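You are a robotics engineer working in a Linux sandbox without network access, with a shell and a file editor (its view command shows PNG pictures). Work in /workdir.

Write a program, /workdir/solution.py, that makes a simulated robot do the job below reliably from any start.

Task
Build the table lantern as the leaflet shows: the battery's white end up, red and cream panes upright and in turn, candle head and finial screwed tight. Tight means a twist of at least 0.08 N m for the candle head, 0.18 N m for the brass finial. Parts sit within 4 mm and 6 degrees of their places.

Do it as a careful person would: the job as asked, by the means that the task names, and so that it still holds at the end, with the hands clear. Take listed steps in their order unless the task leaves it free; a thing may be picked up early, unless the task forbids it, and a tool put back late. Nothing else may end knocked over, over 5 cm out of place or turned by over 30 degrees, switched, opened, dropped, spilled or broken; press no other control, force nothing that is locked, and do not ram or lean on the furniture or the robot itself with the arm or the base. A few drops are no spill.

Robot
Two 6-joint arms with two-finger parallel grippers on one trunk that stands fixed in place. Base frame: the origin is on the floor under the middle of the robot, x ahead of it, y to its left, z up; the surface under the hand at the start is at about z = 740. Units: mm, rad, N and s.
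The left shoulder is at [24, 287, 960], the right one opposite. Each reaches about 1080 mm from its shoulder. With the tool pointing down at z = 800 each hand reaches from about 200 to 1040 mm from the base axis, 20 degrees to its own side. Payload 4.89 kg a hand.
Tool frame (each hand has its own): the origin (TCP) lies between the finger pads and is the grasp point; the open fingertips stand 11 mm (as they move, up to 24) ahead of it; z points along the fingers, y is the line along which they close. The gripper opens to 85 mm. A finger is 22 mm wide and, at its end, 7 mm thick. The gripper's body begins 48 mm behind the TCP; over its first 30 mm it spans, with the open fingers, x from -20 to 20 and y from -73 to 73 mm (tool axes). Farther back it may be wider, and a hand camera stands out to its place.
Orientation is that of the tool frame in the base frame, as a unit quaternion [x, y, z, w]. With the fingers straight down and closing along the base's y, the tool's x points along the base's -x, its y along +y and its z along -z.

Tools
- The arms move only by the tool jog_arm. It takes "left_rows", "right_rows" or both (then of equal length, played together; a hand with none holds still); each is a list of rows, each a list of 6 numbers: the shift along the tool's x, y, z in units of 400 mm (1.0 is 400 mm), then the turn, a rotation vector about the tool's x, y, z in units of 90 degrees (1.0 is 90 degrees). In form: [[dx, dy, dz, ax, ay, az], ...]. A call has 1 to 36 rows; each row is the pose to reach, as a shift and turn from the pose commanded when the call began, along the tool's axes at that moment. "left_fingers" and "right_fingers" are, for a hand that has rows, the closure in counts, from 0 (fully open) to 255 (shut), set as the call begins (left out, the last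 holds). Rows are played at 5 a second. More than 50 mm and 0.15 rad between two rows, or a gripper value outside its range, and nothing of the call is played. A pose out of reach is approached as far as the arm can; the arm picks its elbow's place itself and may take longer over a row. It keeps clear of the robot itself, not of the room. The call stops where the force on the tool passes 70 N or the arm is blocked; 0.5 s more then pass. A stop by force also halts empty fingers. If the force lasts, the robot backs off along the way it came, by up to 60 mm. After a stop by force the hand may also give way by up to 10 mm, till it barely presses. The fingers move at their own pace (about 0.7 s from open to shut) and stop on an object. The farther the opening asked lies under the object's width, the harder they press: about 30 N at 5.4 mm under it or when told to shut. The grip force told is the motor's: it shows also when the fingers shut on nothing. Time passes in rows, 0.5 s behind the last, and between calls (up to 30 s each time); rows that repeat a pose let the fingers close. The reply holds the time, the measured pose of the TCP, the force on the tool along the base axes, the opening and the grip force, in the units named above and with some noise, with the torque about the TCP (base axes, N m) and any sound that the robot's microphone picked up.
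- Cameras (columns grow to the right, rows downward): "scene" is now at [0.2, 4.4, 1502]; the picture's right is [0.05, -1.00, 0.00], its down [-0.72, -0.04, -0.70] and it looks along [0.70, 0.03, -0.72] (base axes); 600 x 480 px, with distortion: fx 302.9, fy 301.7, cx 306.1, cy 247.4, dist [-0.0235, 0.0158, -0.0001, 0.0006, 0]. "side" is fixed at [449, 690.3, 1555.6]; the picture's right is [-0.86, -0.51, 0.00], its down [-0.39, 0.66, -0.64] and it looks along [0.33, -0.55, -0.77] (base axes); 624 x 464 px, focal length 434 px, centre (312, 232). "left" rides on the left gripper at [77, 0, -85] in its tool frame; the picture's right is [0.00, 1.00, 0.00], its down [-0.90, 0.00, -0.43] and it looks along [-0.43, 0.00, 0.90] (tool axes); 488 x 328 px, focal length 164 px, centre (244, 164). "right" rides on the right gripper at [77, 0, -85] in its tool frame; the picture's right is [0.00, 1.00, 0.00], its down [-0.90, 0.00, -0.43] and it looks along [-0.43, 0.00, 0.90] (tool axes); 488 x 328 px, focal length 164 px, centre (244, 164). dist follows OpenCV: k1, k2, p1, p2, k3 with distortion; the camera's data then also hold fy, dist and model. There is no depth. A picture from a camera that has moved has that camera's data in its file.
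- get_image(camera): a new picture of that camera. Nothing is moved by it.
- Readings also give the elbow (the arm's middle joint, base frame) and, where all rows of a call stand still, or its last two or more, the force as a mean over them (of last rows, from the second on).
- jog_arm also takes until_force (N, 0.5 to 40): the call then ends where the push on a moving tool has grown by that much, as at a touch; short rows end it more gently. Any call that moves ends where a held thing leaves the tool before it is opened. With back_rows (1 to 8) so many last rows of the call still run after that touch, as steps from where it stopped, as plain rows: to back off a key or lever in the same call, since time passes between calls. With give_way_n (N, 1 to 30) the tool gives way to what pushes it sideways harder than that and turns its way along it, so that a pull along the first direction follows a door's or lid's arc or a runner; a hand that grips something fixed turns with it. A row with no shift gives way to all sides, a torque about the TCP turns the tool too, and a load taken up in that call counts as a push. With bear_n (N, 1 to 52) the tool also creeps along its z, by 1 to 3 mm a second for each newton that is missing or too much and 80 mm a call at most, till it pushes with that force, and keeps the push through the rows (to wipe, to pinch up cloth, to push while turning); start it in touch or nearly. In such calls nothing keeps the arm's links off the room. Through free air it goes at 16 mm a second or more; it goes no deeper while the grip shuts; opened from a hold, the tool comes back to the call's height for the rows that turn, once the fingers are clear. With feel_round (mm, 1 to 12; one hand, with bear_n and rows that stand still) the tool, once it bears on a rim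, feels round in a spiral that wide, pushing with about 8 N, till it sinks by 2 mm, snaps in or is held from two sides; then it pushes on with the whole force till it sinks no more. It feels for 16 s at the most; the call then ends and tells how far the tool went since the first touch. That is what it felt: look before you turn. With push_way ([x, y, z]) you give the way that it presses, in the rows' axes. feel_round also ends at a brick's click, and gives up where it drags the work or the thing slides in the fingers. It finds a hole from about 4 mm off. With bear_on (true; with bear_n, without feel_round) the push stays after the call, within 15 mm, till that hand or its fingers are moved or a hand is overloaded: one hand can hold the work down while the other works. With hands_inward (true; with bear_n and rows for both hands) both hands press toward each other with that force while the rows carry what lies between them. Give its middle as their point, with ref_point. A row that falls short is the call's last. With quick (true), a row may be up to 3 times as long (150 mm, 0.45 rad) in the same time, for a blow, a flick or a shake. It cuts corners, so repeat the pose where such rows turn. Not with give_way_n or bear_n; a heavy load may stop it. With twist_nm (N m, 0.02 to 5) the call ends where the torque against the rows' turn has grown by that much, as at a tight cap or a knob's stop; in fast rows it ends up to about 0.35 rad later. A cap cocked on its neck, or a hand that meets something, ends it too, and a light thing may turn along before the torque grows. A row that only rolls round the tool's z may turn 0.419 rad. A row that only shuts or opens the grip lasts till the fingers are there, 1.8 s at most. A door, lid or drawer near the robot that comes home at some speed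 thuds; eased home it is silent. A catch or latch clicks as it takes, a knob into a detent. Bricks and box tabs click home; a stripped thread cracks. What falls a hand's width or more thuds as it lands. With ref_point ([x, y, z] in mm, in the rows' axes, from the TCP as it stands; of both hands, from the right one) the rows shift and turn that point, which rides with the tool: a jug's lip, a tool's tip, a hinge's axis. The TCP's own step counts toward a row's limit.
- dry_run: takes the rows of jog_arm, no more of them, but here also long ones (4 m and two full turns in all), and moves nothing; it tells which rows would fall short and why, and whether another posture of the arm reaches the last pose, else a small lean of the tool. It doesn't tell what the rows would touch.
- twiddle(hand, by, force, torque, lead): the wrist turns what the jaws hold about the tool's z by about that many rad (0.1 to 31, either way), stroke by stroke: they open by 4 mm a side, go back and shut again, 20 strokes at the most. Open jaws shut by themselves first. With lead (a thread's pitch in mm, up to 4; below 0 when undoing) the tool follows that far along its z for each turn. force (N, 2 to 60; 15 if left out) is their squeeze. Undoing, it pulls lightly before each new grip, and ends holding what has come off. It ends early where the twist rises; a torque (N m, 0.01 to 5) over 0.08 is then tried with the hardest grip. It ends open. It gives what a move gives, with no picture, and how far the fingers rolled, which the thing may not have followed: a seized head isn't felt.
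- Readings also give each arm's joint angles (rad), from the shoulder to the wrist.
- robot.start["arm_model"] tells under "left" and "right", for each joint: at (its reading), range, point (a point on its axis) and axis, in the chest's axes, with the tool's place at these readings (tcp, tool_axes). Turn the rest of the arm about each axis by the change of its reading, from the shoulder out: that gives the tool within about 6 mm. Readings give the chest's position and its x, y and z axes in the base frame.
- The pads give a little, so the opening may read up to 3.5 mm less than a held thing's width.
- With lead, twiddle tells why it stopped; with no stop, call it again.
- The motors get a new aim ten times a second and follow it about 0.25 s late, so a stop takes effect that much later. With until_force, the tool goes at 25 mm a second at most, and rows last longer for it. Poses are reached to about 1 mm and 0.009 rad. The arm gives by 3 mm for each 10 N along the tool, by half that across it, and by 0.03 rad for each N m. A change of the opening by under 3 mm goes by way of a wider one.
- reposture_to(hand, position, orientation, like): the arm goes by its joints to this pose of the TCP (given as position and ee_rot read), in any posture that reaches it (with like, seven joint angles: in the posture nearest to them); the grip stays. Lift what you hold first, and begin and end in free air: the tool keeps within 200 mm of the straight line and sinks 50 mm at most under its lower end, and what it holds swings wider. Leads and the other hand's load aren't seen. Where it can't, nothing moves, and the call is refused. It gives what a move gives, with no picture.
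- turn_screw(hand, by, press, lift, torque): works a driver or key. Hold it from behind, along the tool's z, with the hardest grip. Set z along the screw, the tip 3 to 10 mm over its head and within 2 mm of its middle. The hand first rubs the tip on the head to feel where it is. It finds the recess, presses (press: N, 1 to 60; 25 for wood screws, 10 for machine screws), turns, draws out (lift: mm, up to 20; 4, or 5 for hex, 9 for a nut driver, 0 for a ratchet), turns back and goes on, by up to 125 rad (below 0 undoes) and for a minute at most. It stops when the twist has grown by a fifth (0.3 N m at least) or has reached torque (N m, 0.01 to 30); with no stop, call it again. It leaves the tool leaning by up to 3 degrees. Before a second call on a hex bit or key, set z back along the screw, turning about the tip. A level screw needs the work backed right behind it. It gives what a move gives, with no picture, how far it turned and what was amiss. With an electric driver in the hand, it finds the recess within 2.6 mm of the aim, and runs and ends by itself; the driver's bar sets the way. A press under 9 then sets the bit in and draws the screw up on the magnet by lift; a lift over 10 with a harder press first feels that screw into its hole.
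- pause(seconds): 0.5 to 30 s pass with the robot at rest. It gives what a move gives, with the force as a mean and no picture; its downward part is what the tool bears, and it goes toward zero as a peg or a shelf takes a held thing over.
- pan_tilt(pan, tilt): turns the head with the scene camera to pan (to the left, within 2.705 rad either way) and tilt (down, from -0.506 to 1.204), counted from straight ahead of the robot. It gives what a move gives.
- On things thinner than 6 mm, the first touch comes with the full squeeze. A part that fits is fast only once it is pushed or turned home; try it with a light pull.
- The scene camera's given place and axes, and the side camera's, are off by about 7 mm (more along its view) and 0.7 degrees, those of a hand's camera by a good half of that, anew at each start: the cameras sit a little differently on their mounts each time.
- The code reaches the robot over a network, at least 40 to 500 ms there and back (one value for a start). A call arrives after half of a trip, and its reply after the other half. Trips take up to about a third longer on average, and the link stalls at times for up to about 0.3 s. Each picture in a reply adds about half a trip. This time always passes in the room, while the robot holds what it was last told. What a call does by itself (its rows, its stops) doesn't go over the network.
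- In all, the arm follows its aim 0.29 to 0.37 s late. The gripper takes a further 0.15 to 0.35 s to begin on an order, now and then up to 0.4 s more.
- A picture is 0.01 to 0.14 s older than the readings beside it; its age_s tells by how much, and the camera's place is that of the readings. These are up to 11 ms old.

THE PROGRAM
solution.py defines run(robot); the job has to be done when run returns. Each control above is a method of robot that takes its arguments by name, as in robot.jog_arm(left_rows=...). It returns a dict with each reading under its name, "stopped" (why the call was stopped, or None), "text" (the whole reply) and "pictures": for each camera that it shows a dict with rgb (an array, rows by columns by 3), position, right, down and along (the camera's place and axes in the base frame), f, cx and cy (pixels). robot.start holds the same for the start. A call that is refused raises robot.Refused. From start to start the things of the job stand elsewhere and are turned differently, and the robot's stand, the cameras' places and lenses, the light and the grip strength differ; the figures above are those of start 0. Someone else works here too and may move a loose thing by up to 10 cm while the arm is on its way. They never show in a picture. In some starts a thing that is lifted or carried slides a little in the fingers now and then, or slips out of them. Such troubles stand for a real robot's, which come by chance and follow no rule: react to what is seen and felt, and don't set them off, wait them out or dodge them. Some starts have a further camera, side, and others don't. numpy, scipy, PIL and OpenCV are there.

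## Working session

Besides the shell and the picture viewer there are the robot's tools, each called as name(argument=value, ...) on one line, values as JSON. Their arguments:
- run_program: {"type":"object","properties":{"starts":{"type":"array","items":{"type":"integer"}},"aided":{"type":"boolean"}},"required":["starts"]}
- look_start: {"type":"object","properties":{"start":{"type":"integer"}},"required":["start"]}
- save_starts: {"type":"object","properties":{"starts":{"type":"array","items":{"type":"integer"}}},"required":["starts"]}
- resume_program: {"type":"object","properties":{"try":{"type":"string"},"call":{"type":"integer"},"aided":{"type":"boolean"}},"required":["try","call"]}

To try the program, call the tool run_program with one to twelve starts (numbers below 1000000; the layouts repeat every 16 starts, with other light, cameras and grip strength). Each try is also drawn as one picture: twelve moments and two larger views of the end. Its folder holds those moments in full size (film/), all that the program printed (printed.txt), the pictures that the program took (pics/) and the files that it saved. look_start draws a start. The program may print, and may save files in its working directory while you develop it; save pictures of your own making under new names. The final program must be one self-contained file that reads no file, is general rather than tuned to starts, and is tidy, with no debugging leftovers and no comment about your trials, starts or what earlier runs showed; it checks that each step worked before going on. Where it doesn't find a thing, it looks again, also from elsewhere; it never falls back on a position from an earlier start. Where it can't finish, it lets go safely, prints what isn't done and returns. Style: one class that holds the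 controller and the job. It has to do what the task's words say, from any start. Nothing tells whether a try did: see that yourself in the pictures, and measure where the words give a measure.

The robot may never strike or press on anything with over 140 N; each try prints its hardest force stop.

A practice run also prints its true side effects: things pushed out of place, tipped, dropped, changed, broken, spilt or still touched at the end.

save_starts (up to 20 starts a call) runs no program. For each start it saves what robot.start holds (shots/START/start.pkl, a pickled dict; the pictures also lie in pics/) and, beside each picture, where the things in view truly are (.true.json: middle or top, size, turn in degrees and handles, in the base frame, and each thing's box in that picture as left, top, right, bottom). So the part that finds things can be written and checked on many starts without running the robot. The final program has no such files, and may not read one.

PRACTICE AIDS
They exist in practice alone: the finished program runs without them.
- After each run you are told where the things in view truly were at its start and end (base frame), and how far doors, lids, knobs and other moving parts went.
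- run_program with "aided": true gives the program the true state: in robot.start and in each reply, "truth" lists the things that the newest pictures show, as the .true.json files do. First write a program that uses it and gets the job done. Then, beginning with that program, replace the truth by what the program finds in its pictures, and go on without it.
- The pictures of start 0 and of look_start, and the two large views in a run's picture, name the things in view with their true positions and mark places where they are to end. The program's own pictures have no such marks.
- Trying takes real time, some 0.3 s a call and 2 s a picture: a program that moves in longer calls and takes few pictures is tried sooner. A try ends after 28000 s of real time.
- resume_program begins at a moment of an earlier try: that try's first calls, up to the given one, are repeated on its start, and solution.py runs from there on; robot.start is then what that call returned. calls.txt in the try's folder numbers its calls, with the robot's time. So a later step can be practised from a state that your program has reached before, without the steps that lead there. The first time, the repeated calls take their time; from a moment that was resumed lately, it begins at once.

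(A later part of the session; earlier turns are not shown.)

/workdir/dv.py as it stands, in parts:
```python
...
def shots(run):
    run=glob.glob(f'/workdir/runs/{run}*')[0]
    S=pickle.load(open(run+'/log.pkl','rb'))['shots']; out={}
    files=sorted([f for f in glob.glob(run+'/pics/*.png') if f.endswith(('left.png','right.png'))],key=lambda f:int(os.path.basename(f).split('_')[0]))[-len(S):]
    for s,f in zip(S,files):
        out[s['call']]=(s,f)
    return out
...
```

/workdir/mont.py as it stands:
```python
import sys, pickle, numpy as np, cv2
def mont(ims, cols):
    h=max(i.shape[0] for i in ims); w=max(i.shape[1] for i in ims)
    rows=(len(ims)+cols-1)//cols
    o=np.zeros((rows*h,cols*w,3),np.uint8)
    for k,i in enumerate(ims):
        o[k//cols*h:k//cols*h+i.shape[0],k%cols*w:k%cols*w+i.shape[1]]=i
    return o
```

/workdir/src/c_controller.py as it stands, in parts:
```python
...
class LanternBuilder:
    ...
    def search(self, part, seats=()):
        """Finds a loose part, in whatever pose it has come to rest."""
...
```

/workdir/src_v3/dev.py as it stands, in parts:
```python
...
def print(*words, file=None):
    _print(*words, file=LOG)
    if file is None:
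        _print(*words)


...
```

```bash
cd /workdir; cat t23.py sv.py dv.py; for s in 39 41; do grep -n -A22 "DROP candle" runs/026_start$s/log.txt | cut -c1-200; done
```

```text
# t23.py run mark part calls... : offline loose fits
from dv import *
b=state(sys.argv[1],sys.argv[2]); S=shots(sys.argv[1]); part=b.parts[sys.argv[3]]
views=[getview(S,int(c)) for c in sys.argv[4:]]
place=middle_of(MODELS[part.kind],part.pose); print('last',P(part.pose))
seats=[part.origin.pose] if hasattr(part,'origin') else [shift(z=746-part.pose[2,3])@part.pose]
part.pose=np.eye(4); t=time.time()
fits=b.loose_fits(part,views,seats,place,320); print(time.time()-t)
ims=[fitto(draw(v,[(part.kind,fits[0].pose)],3,b.obstacles(part),crop=False,gain=1.5),740) for v in views]
cv2.imwrite('v/a.png',mont(ims,2))
# sv.py run calls... : montage of logged pictures with model overlay
from dv import *
S=shots(sys.argv[1]); ims=[]; args=sys.argv[2:]
names=[a for a in args if not a.lstrip('-').replace('.','').isdigit()]; calls=[int(a) for a in args if a.isdigit()]
for c in calls:
    v=getview(S,c)
    items=[(k,p) for n,(k,p,f) in v.parts.items() if n in names or k in names]
    if v.held and 'held' in names: items.append((v.parts[v.held[0]][0],v.tool@v.held[2]))
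    im=draw(v,items,3,crop='crop' in names,gain=1.6 if 'gain' in names else 1)
    if 'mid' in names: im=im[3*40:3*300,3*114:3*374].copy(); cv2.putText(im,str(c),(3,24),0,.9,(0,255,255),2)
    ims.append(fitto(im,700 if len(calls)<=2 else 500 if len(calls)<=6 else 380))
cv2.imwrite('v/a.png',mont(ims,2 if len(calls)<=2 else 3 if len(calls)<=6 else 4))
import pickle,time,sys
exec(open('/workdir/src/a_geometry.py').read()); exec(open('/workdir/src/b_vision.py').read())
from mont import mont
import truth
np.set_printoptions(suppress=True,linewidth=200,precision=2)
def load(run,lenses=None):
    L=lenses or {h:Record(error=np.zeros(7),white=None) for h in HANDS}
    out=[]
    for s in pickle.load(open(f'/workdir/runs/{run}/shots.pkl','rb')):
        if s['cam'] in L:
            v=make_view(s,L[s['cam']],s[s['cam']+'_grip_width']); v.tag=s['tag']; v.raw=s['rgb']; out.append(v)
    return out,L
def draw(v,items,sc=2,others=(),crop=True,gain=1):
    im=cv2.resize((np.asarray(v.raw)[:,:,::-1]*float(gain)).clip(0,255).astype(np.uint8),None,fx=sc,fy=sc,interpolation=cv2.INTER_CUBIC); al=[]
    for kind,pose in items:
        e=visible_edges(MODELS[kind] if isinstance(kind,str) else kind,pose,v,others)
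        if not len(e.points): continue
        off,sh=edge_offsets(e,1.5); al.append(e.pixels)
        for p,o,s in zip((e.pixels+.5)*sc-.5,off,sh):
            cv2.circle(im,(int(p[0]*16),int(p[1]*16)),14,(0,255,0) if abs(o)<.9 and s>.25 else (255,0,255),-1,cv2.LINE_AA,4)
    if crop and al:
        al=np.concatenate(al); lo=np.maximum(al.min(0)-12,0)*sc; hi=(al.max(0)+12)*sc
        im=im[int(lo[1]):int(hi[1]),int(lo[0]):int(hi[0])].copy()
    cv2.putText(im,v.tag,(3,14),0,.45,(0,255,255),1)
    return im
def P(p): return f"({p[0,3]:.1f},{p[1,3]:.1f},{p[2,3]:.1f} y{yaw_of(p):.1f} l{lean_of(p):.1f})"
exec(open('/workdir/src/c_controller.py').read())
import glob,os
def shots(run):
    run=glob.glob(f'/workdir/runs/{run}*')[0]
    S=pickle.load(open(run+'/log.pkl','rb'))['shots']; out={}
    files=sorted([f for f in glob.glob(run+'/pics/*.png') if f.endswith(('left.png','right.png'))],key=lambda f:int(os.path.basename(f).split('_')[0]))[-len(S):]
    for s,f in zip(S,files):
        out[s['call']]=(s,f)
    return out
def getview(S,call,error=None):
    s,f=S[call]; rgb=cv2.imread(f)[:,:,::-1]; t=s['told']
    v=make_view(dict(rgb=rgb,right=t[:3,0],down=t[:3,1],along=t[:3,2],position=t[:3,3],f=s['f'],cx=s['centre'][0]+.5,cy=s['centre'][1]+.5),Record(error=s['error'] if error is None else error,white=s['white']),s['opening'])
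    v.raw=rgb; v.tag=str(call); v.parts=s['parts']; v.held=s['held']; v.hand=s['hand']
    return v
def solids(v,*but): return [pl for n,(k,p,f) in v.parts.items() if n not in but and f not in but for pl in carried_planes(MODELS[k],p)]
def fitto(im,n): 
    k=n/max(im.shape[:2]); return cv2.resize(im,None,fx=k,fy=k,interpolation=cv2.INTER_AREA if k<1 else cv2.INTER_CUBIC)
def shapefit(build,p0,sig,pose,views,others=None):
    p=np.array(p0,float); n=len(p)
    for it,reach in enumerate((4,3,2.5,2,1.5,1.5,1.5)):
        sh=build(p); N=np.diag(np.r_[1/np.array(sig,float)**2,.01,.01,10]); g=np.r_[(np.array(p0)-p)/np.array(sig,float)**2,0,0,0]
        res=[]
        for v in views:
            e=visible_edges(sh,pose,v,others(v) if others else [])
            if not len(e.points): continue
            off,s=edge_offsets(e,reach); J=edge_jacobians(e,pose[:3,3])[0]
            loc=carry(inverse(pose),e.points); idx=np.argmin(np.linalg.norm(loc[:,None]-sh.points[None],axis=2),axis=1)
            cols=[]
            for k in range(n):
                q=p.copy(); q[k]+=.002; s2=build(q)
                if len(s2.points)!=len(sh.points): q[k]-=.004; s2=build(q); d=(sh.points-s2.points)[idx]/.002
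                else: d=(s2.points-sh.points)[idx]/.002
                cols.append((J[:,:3]*(d@pose[:3,:3].T)).sum(1))
            A=np.c_[np.array(cols).T,J[:,(0,1,5)]]; w=e.weight*s/(1+(off/(.3*reach))**2)/.36
            N+=A.T@(A*w[:,None]); g+=A.T@(off*w); res.append(np.sqrt((w*off**2).sum()/w.sum()))
        st=np.linalg.solve(N,g); p+=st[:n]; pose=nudged(pose,np.array([st[n],st[n+1],0,0,0,st[n+2]]),pose[:3,3])
    print(p,np.sqrt(np.diag(np.linalg.inv(N)))[:n],P(pose),np.array(res))
    return build(p),pose
def state(run,mark):
    import base64,zlib
    run=glob.glob(f'/workdir/runs/{run}*')[0]
    call,blob=pickle.load(open(run+'/log.pkl','rb'))['marks'][mark]
    b=LanternBuilder.__new__(LanternBuilder); vars(b).update(pickle.loads(zlib.decompress(base64.b64decode(blob))))
    b.note=lambda *w: print(*[(f"{P(x.pose)} s{x.support:.2f} n{x.seen:.0f}" if isinstance(x,Record) else x) for x in w])
    return b
162:[214] DROP candle head 9 18 (592.2,173.7,852.2 y-1.0 l0.5)
163-[215]     < jog_arm heard: thud, thud
164-the candle head was dropped on purpose; looking again
165-[215] MARK mishap 215 t 501.4
166-[219]   SHORT (466.6,-458.2,1120.0 y5.2 l179.9) (460.6,-454.7,1121.8 y4.7 l179.8) [-0.426, -0.272, 0.0, 1.857, 1.59, 1.569, -0.51]
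167-[228]   candidate candle head 0.49 (975.1,-3.2,740.0 y-0.0 l0.0) s0.56 n20
168-[228]   candidate candle head 0.41 (676.0,139.4,740.0 y-0.0 l0.0) s0.14 n79
169-[228]   candidate candle head 0.39 (958.2,156.3,740.0 y-0.0 l0.0) s0.54 n12
170-[228]   candidate candle head 0.36 (719.7,268.9,740.0 y-0.0 l0.0) s0.14 n59
171-[228]   candidate candle head 0.29 (642.8,220.2,740.0 y-0.0 l0.0) s0.26 n30
172-[228]   loose candle head (976.5,-3.4,740.0 y0.0 l0.0) s0.60 n19 0.17 False 0.45
173-[228]   loose candle head (954.5,158.6,740.0 y-0.0 l0.0) s0.68 n16 0.15 False 0.45
174-[228]   loose candle head (974.2,-39.4,756.9 y-85.6 l90.0) s0.46 n35 0.71 False 0.74
175-[228]   loose candle head (950.1,43.5,740.0 y-39.9 l0.0) s0.22 n69 0.73 False 0.6
176-[228]   loose candle head (953.6,69.4,756.9 y-64.9 l90.0) s0.43 n43 0.36 False 0.57
177-[228]   loose candle head (969.3,-4.0,804.0 y-179.8 l180.0) s0.43 n75 0.12 False 0.44
178-[228]   loose candle head (958.4,149.6,799.3 y179.6 l168.9) s0.50 n25 0.15 False 0.42
179-[228]   loose candle head (969.4,23.5,756.9 y93.9 l90.0) s0.64 n35 0.19 False 0.58
180-[228]   loose candle head (953.8,53.7,804.0 y140.8 l180.0) s0.60 n55 -0.07 False 0.47
181-[228]   loose candle head (981.9,16.7,756.9 y122.2 l90.0) s0.56 n15 -0.11 False 0.28
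182-[228]   loose candle head (690.3,31.0,794.3 y-24.5 l3.3) s0.49 n102 0.49 True 0.87
183-[228]   loose candle head (576.1,192.5,739.9 y-0.1 l6.5) s0.08 n87 0.13 True 0.26
184-[231]   SHORT (817.8,-50.4,1012.0 y-98.3 l180.0) (817.2,-44.7,1011.6 y-98.1 l179.6) [0.3, 0.955, 0.0, 0.49, 1.44, 1.569, 2.012]
121:[169] DROP candle head 6 24 (581.0,309.4,845.6 y0.0 l0.4)
122-[170]     < jog_arm heard: thud
123-the candle head was dropped on purpose; looking again
124-[170] MARK mishap 170 t 449.4
125-[179]   candidate candle head 0.72 (1007.6,203.3,740.0 y-0.0 l0.0) s0.70 n10
126-[179]   candidate candle head 0.59 (738.9,380.5,740.0 y-0.0 l0.0) s0.56 n32
127-[179]   candidate candle head 0.46 (1097.7,593.3,740.0 y-0.0 l0.0) s0.63 n6
128-[179]   candidate candle head 0.38 (554.5,593.8,740.0 y-0.0 l0.0) s0.17 n33
129-[179]   candidate candle head 0.39 (981.2,117.0,740.0 y-0.0 l0.0) s0.30 n53
130-[179]   loose candle head (1007.8,204.9,739.7 y-0.0 l0.7) s0.72 n10 0.25 False 0.46
131-[179]   loose candle head (738.8,380.5,740.0 y-0.0 l0.0) s0.57 n32 0.3 False 0.6
132-[179]   loose candle head (552.7,531.8,760.2 y-67.9 l91.8) s0.30 n41 0.54 False 0.56
133-[179]   loose candle head (878.8,214.8,756.9 y49.1 l90.0) s0.00 n76 0.0 False 0.0
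134-[179]   loose candle head (884.1,228.7,740.0 y133.4 l0.0) s0.00 n82 0.0 False 0.0
135-[179]   loose candle head (1000.6,207.7,804.0 y-180.0 l180.0) s0.46 n22 -0.06 False 0.27
136-[179]   loose candle head (740.8,381.1,804.0 y-180.0 l180.0) s0.36 n22 0.15 False 0.32
137-[179]   loose candle head (574.6,479.4,753.1 y123.8 l88.9) s0.26 n42 0.18 False 0.22
138-[179]   loose candle head (929.2,260.7,756.9 y-132.4 l90.0) s0.03 n56 -0.07 False 0.03
139-[179]   loose candle head (877.7,230.5,804.0 y-48.3 l180.0) s0.00 n84 0.0 False 0.0
140-[179]   loose candle head (657.0,-35.4,794.3 y-26.7 l3.3) s0.32 n31 0.27 True 0.5
141-[179]   loose candle head (579.8,309.7,740.0 y0.0 l1.1) s0.00 n79 0.1 True 0.17
142-[186]   candidate candle head 0.64 (597.5,194.3,740.0 y-0.0 l0.0) s0.05 n20
143-[186]   candidate candle head 0.58 (734.6,388.7,740.0 y-0.0 l0.0) s0.50 n90
```

View /workdir/runs/026_start41/film.png

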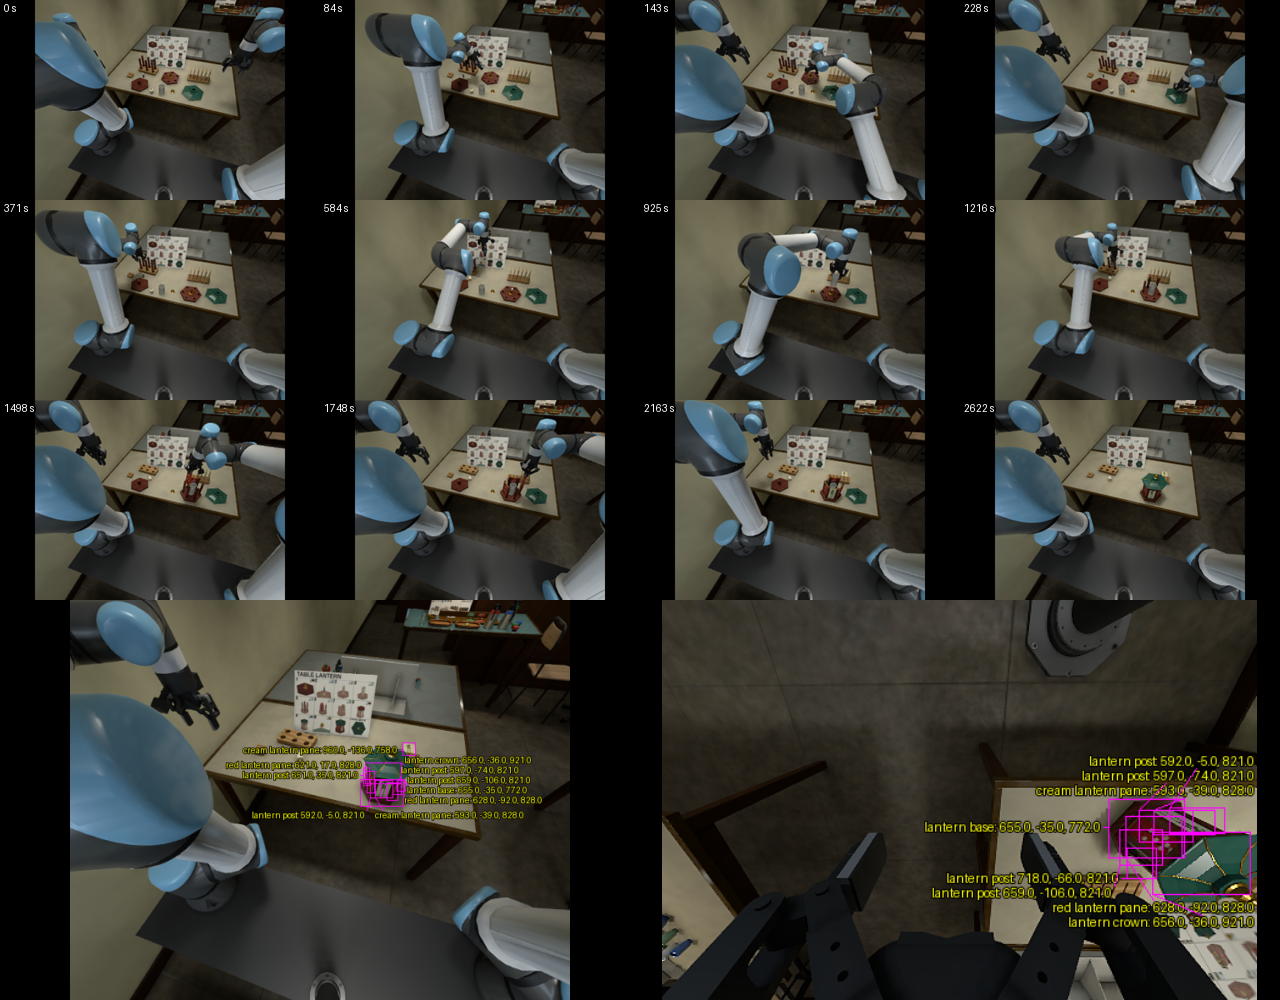

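```bash
cd /workdir; cat > t27.py <<'EOF'
import sys,glob,re,pickle
for r in sorted(glob.glob(f'/workdir/runs/{sys.argv[1]}*')):
    print('==',r[-12:]); L=open(r+'/log.txt').read().split('\n'); on=False; prev=None
    for l in L:
        if 'DROP '+sys.argv[2] in l: on=True
        if on and re.search(r'DROP|FOUND|GAVE|looking again|DOWN|SEATED|put down|Not fin|regripped',l):
            if l!=prev: print(l[:150])
            prev=l
        if on and ('GAVE' in l or 'MARK' in l and 'mishap' not in l): on=False
EOF
python3 t27.py 026 pane | awk '!(/no hand can take/ && seen[$0]++ > 100)' | cut -c1-130 | awk '{k=$0; sub(/^\[[0-9]+\] /,"",k); if ($0 ~ /^==|DROP/) {n=0}; n++; if (n<=7 || $0 ~ /GAVE|SEATED/) print}'
```

```text
== /026_start39
[734] DROP pane 2 6 21 (843.0,-178.9,885.4 y-1.9 l2.6)
the pane was dropped on purpose; looking again
[750] FOUND pane (841.4,-179.6,746.4 y-2.0 l3.9) [ 841.55 -175.42  808.76] 1.1 True
[774] DOWN pane 0 True [ -0.24   0.43 128.81] [-1.48 -2.24  2.57]
[777] SEATED pane (663.9,-28.0,765.5 y-24.0 l0.1) s0.99 n92 [ 0.1  -0.03 -0.49]
[849] DROP pane 5 7 23 (838.1,-284.3,912.1 y-2.1 l3.0)
the pane was dropped on purpose; looking again
[866] FOUND pane (837.0,-285.6,746.1 y-1.9 l4.8) [ 837.51 -280.42  808.35] 0.93 True
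[890] DOWN pane 0 True [ -0.48  -0.1  129.23] [-1.64 -0.33  1.58]
[893] SEATED pane (726.2,-22.5,766.1 y36.6 l0.0) s0.88 n135 [-0.24 -0.66  0.12]
== /026_start40
[466] DROP pane 1 9 20 (766.1,-3.6,939.3 y1.5 l2.7)
the pane was dropped on purpose; looking again
[486] FOUND pane (765.2,29.5,776.7 y10.9 l105.3) [762.66  89.73 760.2 ] 1.01 False
no hand can take the pane as it lies; looking again
[495] FOUND pane (763.4,18.7,767.5 y4.8 l101.1) [761.89  80.03 755.48] 1.07 False
no hand can take the pane as it lies; looking again
[504] FOUND pane (763.0,16.8,754.0 y17.8 l94.5) [761.35  79.04 749.01] 0.87 False
GAVE UP pane 1 the pane could not be handled
[616] DROP pane 5 4 20 (793.2,-132.4,829.5 y1.6 l3.3)
the pane was dropped on purpose; looking again
[627] FOUND pane (798.3,-125.2,870.5 y-178.6 l176.3) [ 795.76 -128.42  808.09] 0.77 False
no hand can take the pane as it lies; looking again
GAVE UP pane 5 the pane was not found
== /026_start41
[576] DROP pane 2 5 21 (868.0,-67.3,855.7 y1.5 l2.7)
the pane was dropped on purpose; looking again
[630] FOUND pane (868.7,-66.5,745.4 y3.5 l0.6) [868.98 -65.89 807.94] 0.68 True
[653] DOWN pane 0 True [ -0.49   0.19 128.63] [ 1.54  0.01 -0.66]
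[656] SEATED pane (627.3,-92.1,766.6 y-26.4 l0.4) s0.89 n85 [ 0.13 -0.64  0.58]
[725] DROP pane 5 2 19 (871.1,-173.1,783.1 y1.8 l3.0)
the pane was dropped on purpose; looking again
[742] FOUND pane (892.7,-141.4,738.6 y-20.1 l87.8) [ 955.12 -139.3   741.04] 0.93 False
no hand can take the pane as it lies; looking again
[750] FOUND pane (892.9,-140.8,742.0 y-86.5 l90.0) [ 955.36 -139.58  742.  ] 0.91 False
no hand can take the pane as it lies; looking again
[758] FOUND pane (892.5,-137.6,760.2 y-98.4 l97.0) [ 954.57 -136.97  752.54] 0.94 False
GAVE UP pane 5 the pane could not be handled
== /026_start42
[619] DROP pane 0 13 24 (789.7,-66.0,940.7 y25.3 l1.4)
the pane was dropped on purpose; looking again
[632] FOUND pane (816.5,-38.5,742.0 y-15.7 l90.0) [808.98  23.56 742.  ] 0.89 False
no hand can take the pane as it lies; looking again
GAVE UP pane 0 the pane was not found
[814] DROP pane 5 1 22 (807.9,-274.2,774.9 y1.7 l2.6)
the pane was dropped on purpose; looking again
[830] FOUND pane (557.1,26.0,742.0 y-30.8 l90.0) [553.64 -36.42 742.  ] 1.21 False
[850] DOWN pane 0 False [  0.23   0.28 127.42] [ 0.34 -1.75 42.67]
[853] SEATED pane (726.3,-21.8,765.9 y35.8 l0.5) s1.00 n104 [ 0.38 -0.38 -0.09]
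== /026_start43
[600] DROP pane 4 9 25 (888.4,-259.9,933.5 y-3.4 l11.1)
the pane was dropped on purpose; looking again
[631] FOUND pane (1144.2,-85.2,742.0 y-100.6 l90.0) [1081.75  -87.66  742.  ] 0.89 False
no hand can take the pane as it lies; looking again
[639] FOUND pane (1041.2,2.6,742.0 y-71.9 l90.0) [1066.    -54.77  742.  ] 0.9 False
no hand can take the pane as it lies; looking again
[647] FOUND pane (1074.7,-126.8,742.0 y-164.8 l90.0) [1056.58  -66.99  742.  ] 0.93 False
GAVE UP pane 4 the pane could not be handled
== /026_start44
[454] DROP pane 3 1 19 (799.2,-37.9,775.7 y16.8 l3.2)
the pane was dropped on purpose; looking again
[514] FOUND pane (799.7,-37.9,745.6 y17.3 l3.5) [798.63 -34.27 808.  ] 0.86 True
[538] DOWN pane 0 True [ -0.54   0.25 127.81] [-1.12  0.18  2.98]
[541] SEATED pane (588.8,-31.9,765.9 y-35.8 l0.0) s1.00 n92 [ 0.11 -0.01 -0.14]
== /026_start45
[501] DROP pane 0 18 28 (817.3,-11.6,938.2 y36.2 l0.9)
the pane was dropped on purpose; looking again
[514] FOUND pane (848.1,-18.5,742.0 y-126.0 l90.0) [804.33  26.18 742.  ] 0.9 False
no hand can take the pane as it lies; looking again
[569] FOUND pane (848.8,-18.6,742.0 y-57.7 l90.0) [805.33  26.31 742.  ] 0.85 False
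no hand can take the pane as it lies; looking again
[586] FOUND pane (1006.8,43.1,742.0 y39.5 l90.0) [1007.93  -19.37  742.  ] 0.96 False
GAVE UP pane 0 the pane was not found
[961] DROP pane 4 9 27 (837.1,-184.9,939.0 y-17.7 l4.4)
the pane was dropped on purpose; looking again
GAVE UP pane 4 the pane was not found
== /026_start46
[524] DROP pane 2 1 23 (920.2,-164.6,775.1 y-12.2 l2.6)
the pane was dropped on purpose; looking again
[534] FOUND pane (920.9,-166.6,745.3 y-12.1 l4.6) [ 921.86 -161.73  807.64] 0.86 True
[557] DOWN pane 0 True [  0.1   -0.3  129.44] [ 0.46 -0.18  2.08]
[560] SEATED pane (669.7,-20.2,766.1 y-31.6 l0.1) s1.00 n92 [ 0.25 -0.06  0.06]
[643] DROP pane 5 10 24 (867.1,-273.8,939.3 y-12.0 l2.9)
the pane was dropped on purpose; looking again
GAVE UP pane 5 the pane was not found
== /026_start47
[461] DROP pane 1 2 20 (796.8,20.2,782.1 y3.8 l2.4)
the pane was dropped on purpose; looking again
[471] FOUND pane (797.4,19.9,745.7 y4.6 l4.3) [796.89  24.65 807.97] 0.95 True
[494] DOWN pane 0 True [  0.08   0.48 127.94] [ 0.12  0.34 -0.52]
[497] SEATED pane (611.4,146.7,766.1 y25.7 l0.0) s0.89 n91 [-0.17  0.09  0.1 ]
[589] DROP pane 5 14 20 (734.8,-43.8,937.9 y15.0 l1.2)
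the pane was dropped on purpose; looking again
[623] FOUND pane (610.3,3.7,750.1 y-123.5 l91.2) [568.32 -42.65 748.89] 0.99 False
no hand can take the pane as it lies; looking again
[631] FOUND pane (610.4,3.6,750.4 y-120.2 l91.5) [568.48 -42.73 748.83] 0.99 False
no hand can take the pane as it lies; looking again
[639] FOUND pane (610.6,3.3,749.7 y-123.5 l91.1) [568.42 -42.75 748.52] 1.0 False
GAVE UP pane 5 the pane could not be handled
== /026_start48
[459] DROP pane 0 19 25 (753.1,6.1,938.3 y-60.2 l0.5)
the pane was dropped on purpose; looking again
[483] FOUND pane (1050.1,-113.5,742.0 y-177.4 l90.0) [1046.86  -51.08  742.  ] 0.91 False
no hand can take the pane as it lies; looking again
[492] FOUND pane (1035.4,11.0,742.0 y-3.1 l90.0) [1039.12  -51.35  742.  ] 1.04 False
no hand can take the pane as it lies; looking again
[501] FOUND pane (1045.3,-113.8,742.0 y-48.0 l90.0) [1042.06  -51.38  742.  ] 1.02 False
GAVE UP pane 0 the pane could not be handled
[657] DROP pane 5 4 18 (843.6,-143.1,829.5 y-2.0 l2.6)
the pane was dropped on purpose; looking again
[682] FOUND pane (711.6,-70.2,742.0 y21.0 l90.0) [ 737.96 -126.85  742.  ] 1.06 False
[698]   put down True (682.1,-410.4,741.6 y-137.0 l89.8) [-0.2, 0.0, 0.3]
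[708] FOUND pane (675.0,-410.5,742.0 y-95.2 l90.0) [ 612.71 -405.42  742.  ] 0.96 False
[731] DOWN pane 0 False [  0.44  -0.17 128.47] [ 0.07  1.51 43.2 ]
[734] SEATED pane (696.5,-75.1,765.9 y30.4 l0.0) s1.00 n70 [ 0.02  0.06 -0.05]
== /026_start49
[519] DROP pane 2 12 21 (772.2,-157.5,940.2 y3.2 l2.2)
the pane was dropped on purpose; looking again
[529] FOUND pane (722.5,-113.8,742.0 y-15.7 l90.0) [670.12 -79.81 742.  ] 0.98 False
[547]   put down True (721.5,-138.1,741.8 y176.6 l89.9) [-1.3, 0.4, 1.2]
GAVE UP pane 2 the pane was not found
[622] DROP pane 3 21 25 (709.4,49.6,939.1 y-17.0 l0.3)
the pane was dropped on purpose; looking again
GAVE UP pane 3 the pane was not found
== /026_start50
[497] DROP pane 0 17 22 (782.2,56.6,940.5 y-17.0 l2.9)
the pane was dropped on purpose; looking again
[522] FOUND pane (1097.2,186.5,749.6 y163.7 l69.9) [1059.94  141.14  771.09] 0.85 False
no hand can take the pane as it lies; looking again
[545] FOUND pane (825.3,116.1,742.0 y61.2 l90.0) [880.95  87.58 742.  ] 1.22 False
the fingers met something at the pane; looking again
[562] FOUND pane (825.4,116.1,743.0 y55.0 l94.0) [880.9   87.75 738.6 ] 1.33 False
GAVE UP pane 0 the pane could not be handled
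[775] DROP pane 4 2 22 (916.9,-116.2,781.8 y-5.8 l12.6)
the pane was dropped on purpose; looking again
[785] FOUND pane (917.6,-116.2,746.9 y-5.4 l5.6) [ 915.53 -121.96  809.06] 0.9 True
no hand can take the pane as it lies; looking again
GAVE UP pane 4 the pane could not be handled
```

```bash
cd /workdir; grep -A45 "DROP pane 0" runs/026_start48/log.txt | cut -c1-150; python3 - <<'EOF'
from dv import *
S=shots('026_start48'); print([c for c in S if 459<c<505])
for c in S:
    if 459<c<470:
        print(c,[t for t in S[c][0]['truth'] if 'pane' in t['name'] and abs(t['middle'][2]-808)>3])
EOF
```

```text
[459] DROP pane 0 19 25 (753.1,6.1,938.3 y-60.2 l0.5)
[460]     < jog_arm heard: thud
the pane was dropped on purpose; looking again
[460] MARK mishap 460 t 1215.3
[469]   loose pane (763.6,-184.0,742.0 y79.8 l90.0) s0.90 n145 0.51 False 1.17
[469]   loose pane (732.4,-113.4,865.0 y-69.3 l180.0) s0.53 n271 0.38 False 0.77
[469]   loose pane (715.3,-49.8,842.6 y-170.2 l144.3) s0.55 n217 0.41 False 0.8
[469]   loose pane (725.2,-19.8,766.0 y86.2 l0.2) s0.41 n226 -0.01 True 0.48
[469]   loose pane (856.0,33.3,746.0 y-1.0 l5.8) s0.16 n213 0.02 True 0.26
[476]   loose pane (1039.9,-104.1,770.0 y-32.6 l90.0) s0.32 n161 0.11 False 0.37
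[476]   loose pane (1008.2,0.8,742.0 y-163.6 l90.0) s0.24 n66 0.2 False 0.33
[476]   loose pane (987.7,-102.2,825.4 y-166.7 l110.5) s0.43 n203 0.4 False 0.69
[476]   loose pane (725.6,-20.1,766.1 y89.6 l0.5) s0.24 n168 -0.02 True 0.32
[476]   loose pane (857.9,33.3,746.1 y2.2 l6.6) s0.13 n58 0.0 True 0.2
[483]   loose pane (1043.6,11.3,742.0 y-90.4 l90.0) s0.95 n75 0.16 False 0.91
[483]   loose pane (1047.3,-1.0,740.0 y-36.7 l0.0) s0.17 n120 0.19 False 0.28
[483]   loose pane (1009.3,-78.0,740.0 y91.0 l0.0) s0.44 n243 0.27 False 0.6
[483]   loose pane (725.6,-18.8,766.1 y91.2 l3.7) s0.36 n165 -0.01 True 0.43
[483]   loose pane (856.9,33.3,746.0 y-1.7 l2.9) s0.21 n166 0.05 True 0.33
[483] FOUND pane (1050.1,-113.5,742.0 y-177.4 l90.0) [1046.86  -51.08  742.  ] 0.91 False
[483] plan pane 1 2 False
[483] plan pane 22 2 ('right', '(-0.0,-19.3,110.0 y90.0 l135.0)', '(682.3,-431.6,761.3 y-27.1 l135.0)', 61)
[483] plan pane 1 1 False
no hand can take the pane as it lies; looking again
[483] MARK mishap 483 t 1293.8
[492]   loose pane (1042.8,-113.7,742.0 y90.5 l90.0) s0.93 n75 0.37 False 1.04
[492]   loose pane (999.9,-101.3,820.4 y36.3 l98.7) s0.45 n281 0.22 False 0.58
[492]   loose pane (1009.4,-87.6,740.0 y-61.7 l0.0) s0.36 n281 0.42 False 0.63
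[492]   loose pane (727.1,-19.4,766.2 y86.1 l3.0) s0.35 n159 0.03 True 0.44
[492]   loose pane (856.5,32.9,746.0 y-1.6 l5.4) s0.22 n164 0.07 True 0.35
[492] FOUND pane (1035.4,11.0,742.0 y-3.1 l90.0) [1039.12  -51.35  742.  ] 1.04 False
[492] plan pane 1 2 False
[492] plan pane 20 2 ('left', '(-0.0,-19.3,110.0 y90.0 l135.0)', '(738.6,260.5,761.3 y73.4 l135.0)', 63)
[492] plan pane 1 1 False
no hand can take the pane as it lies; looking again
[492] MARK mishap 492 t 1328.5
[501]   loose pane (1025.9,-80.0,870.5 y-178.7 l180.0) s0.24 n219 0.18 False 0.35
[501]   loose pane (1095.3,-21.0,742.0 y22.9 l90.0) s1.00 n8 0.34 False 0.57
[501]   loose pane (1045.3,-113.8,742.0 y-48.0 l90.0) s0.94 n76 0.33 False 1.02
[501]   loose pane (724.7,-19.6,766.2 y88.2 l2.4) s0.34 n159 0.01 True 0.42
[501]   loose pane (856.8,33.0,746.0 y-1.8 l4.9) s0.23 n165 0.07 True 0.36
[501] FOUND pane (1045.3,-113.8,742.0 y-48.0 l90.0) [1042.06  -51.38  742.  ] 1.02 False
[501] plan pane 1 2 False
[501] plan pane 20 2 ('right', '(0.0,19.3,110.0 y-90.0 l135.0)', '(682.3,-431.6,761.3 y-27.1 l135.0)', 61)
[501] plan pane 1 1 False
no hand can take the pane as it lies; looking again
[465, 467, 469, 472, 474, 476, 479, 481, 483, 488, 490, 492, 497, 499, 501]Traceback (most recent call last):
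  File "<stdin>", line 5, in <module>
KeyError: 'middle'
```

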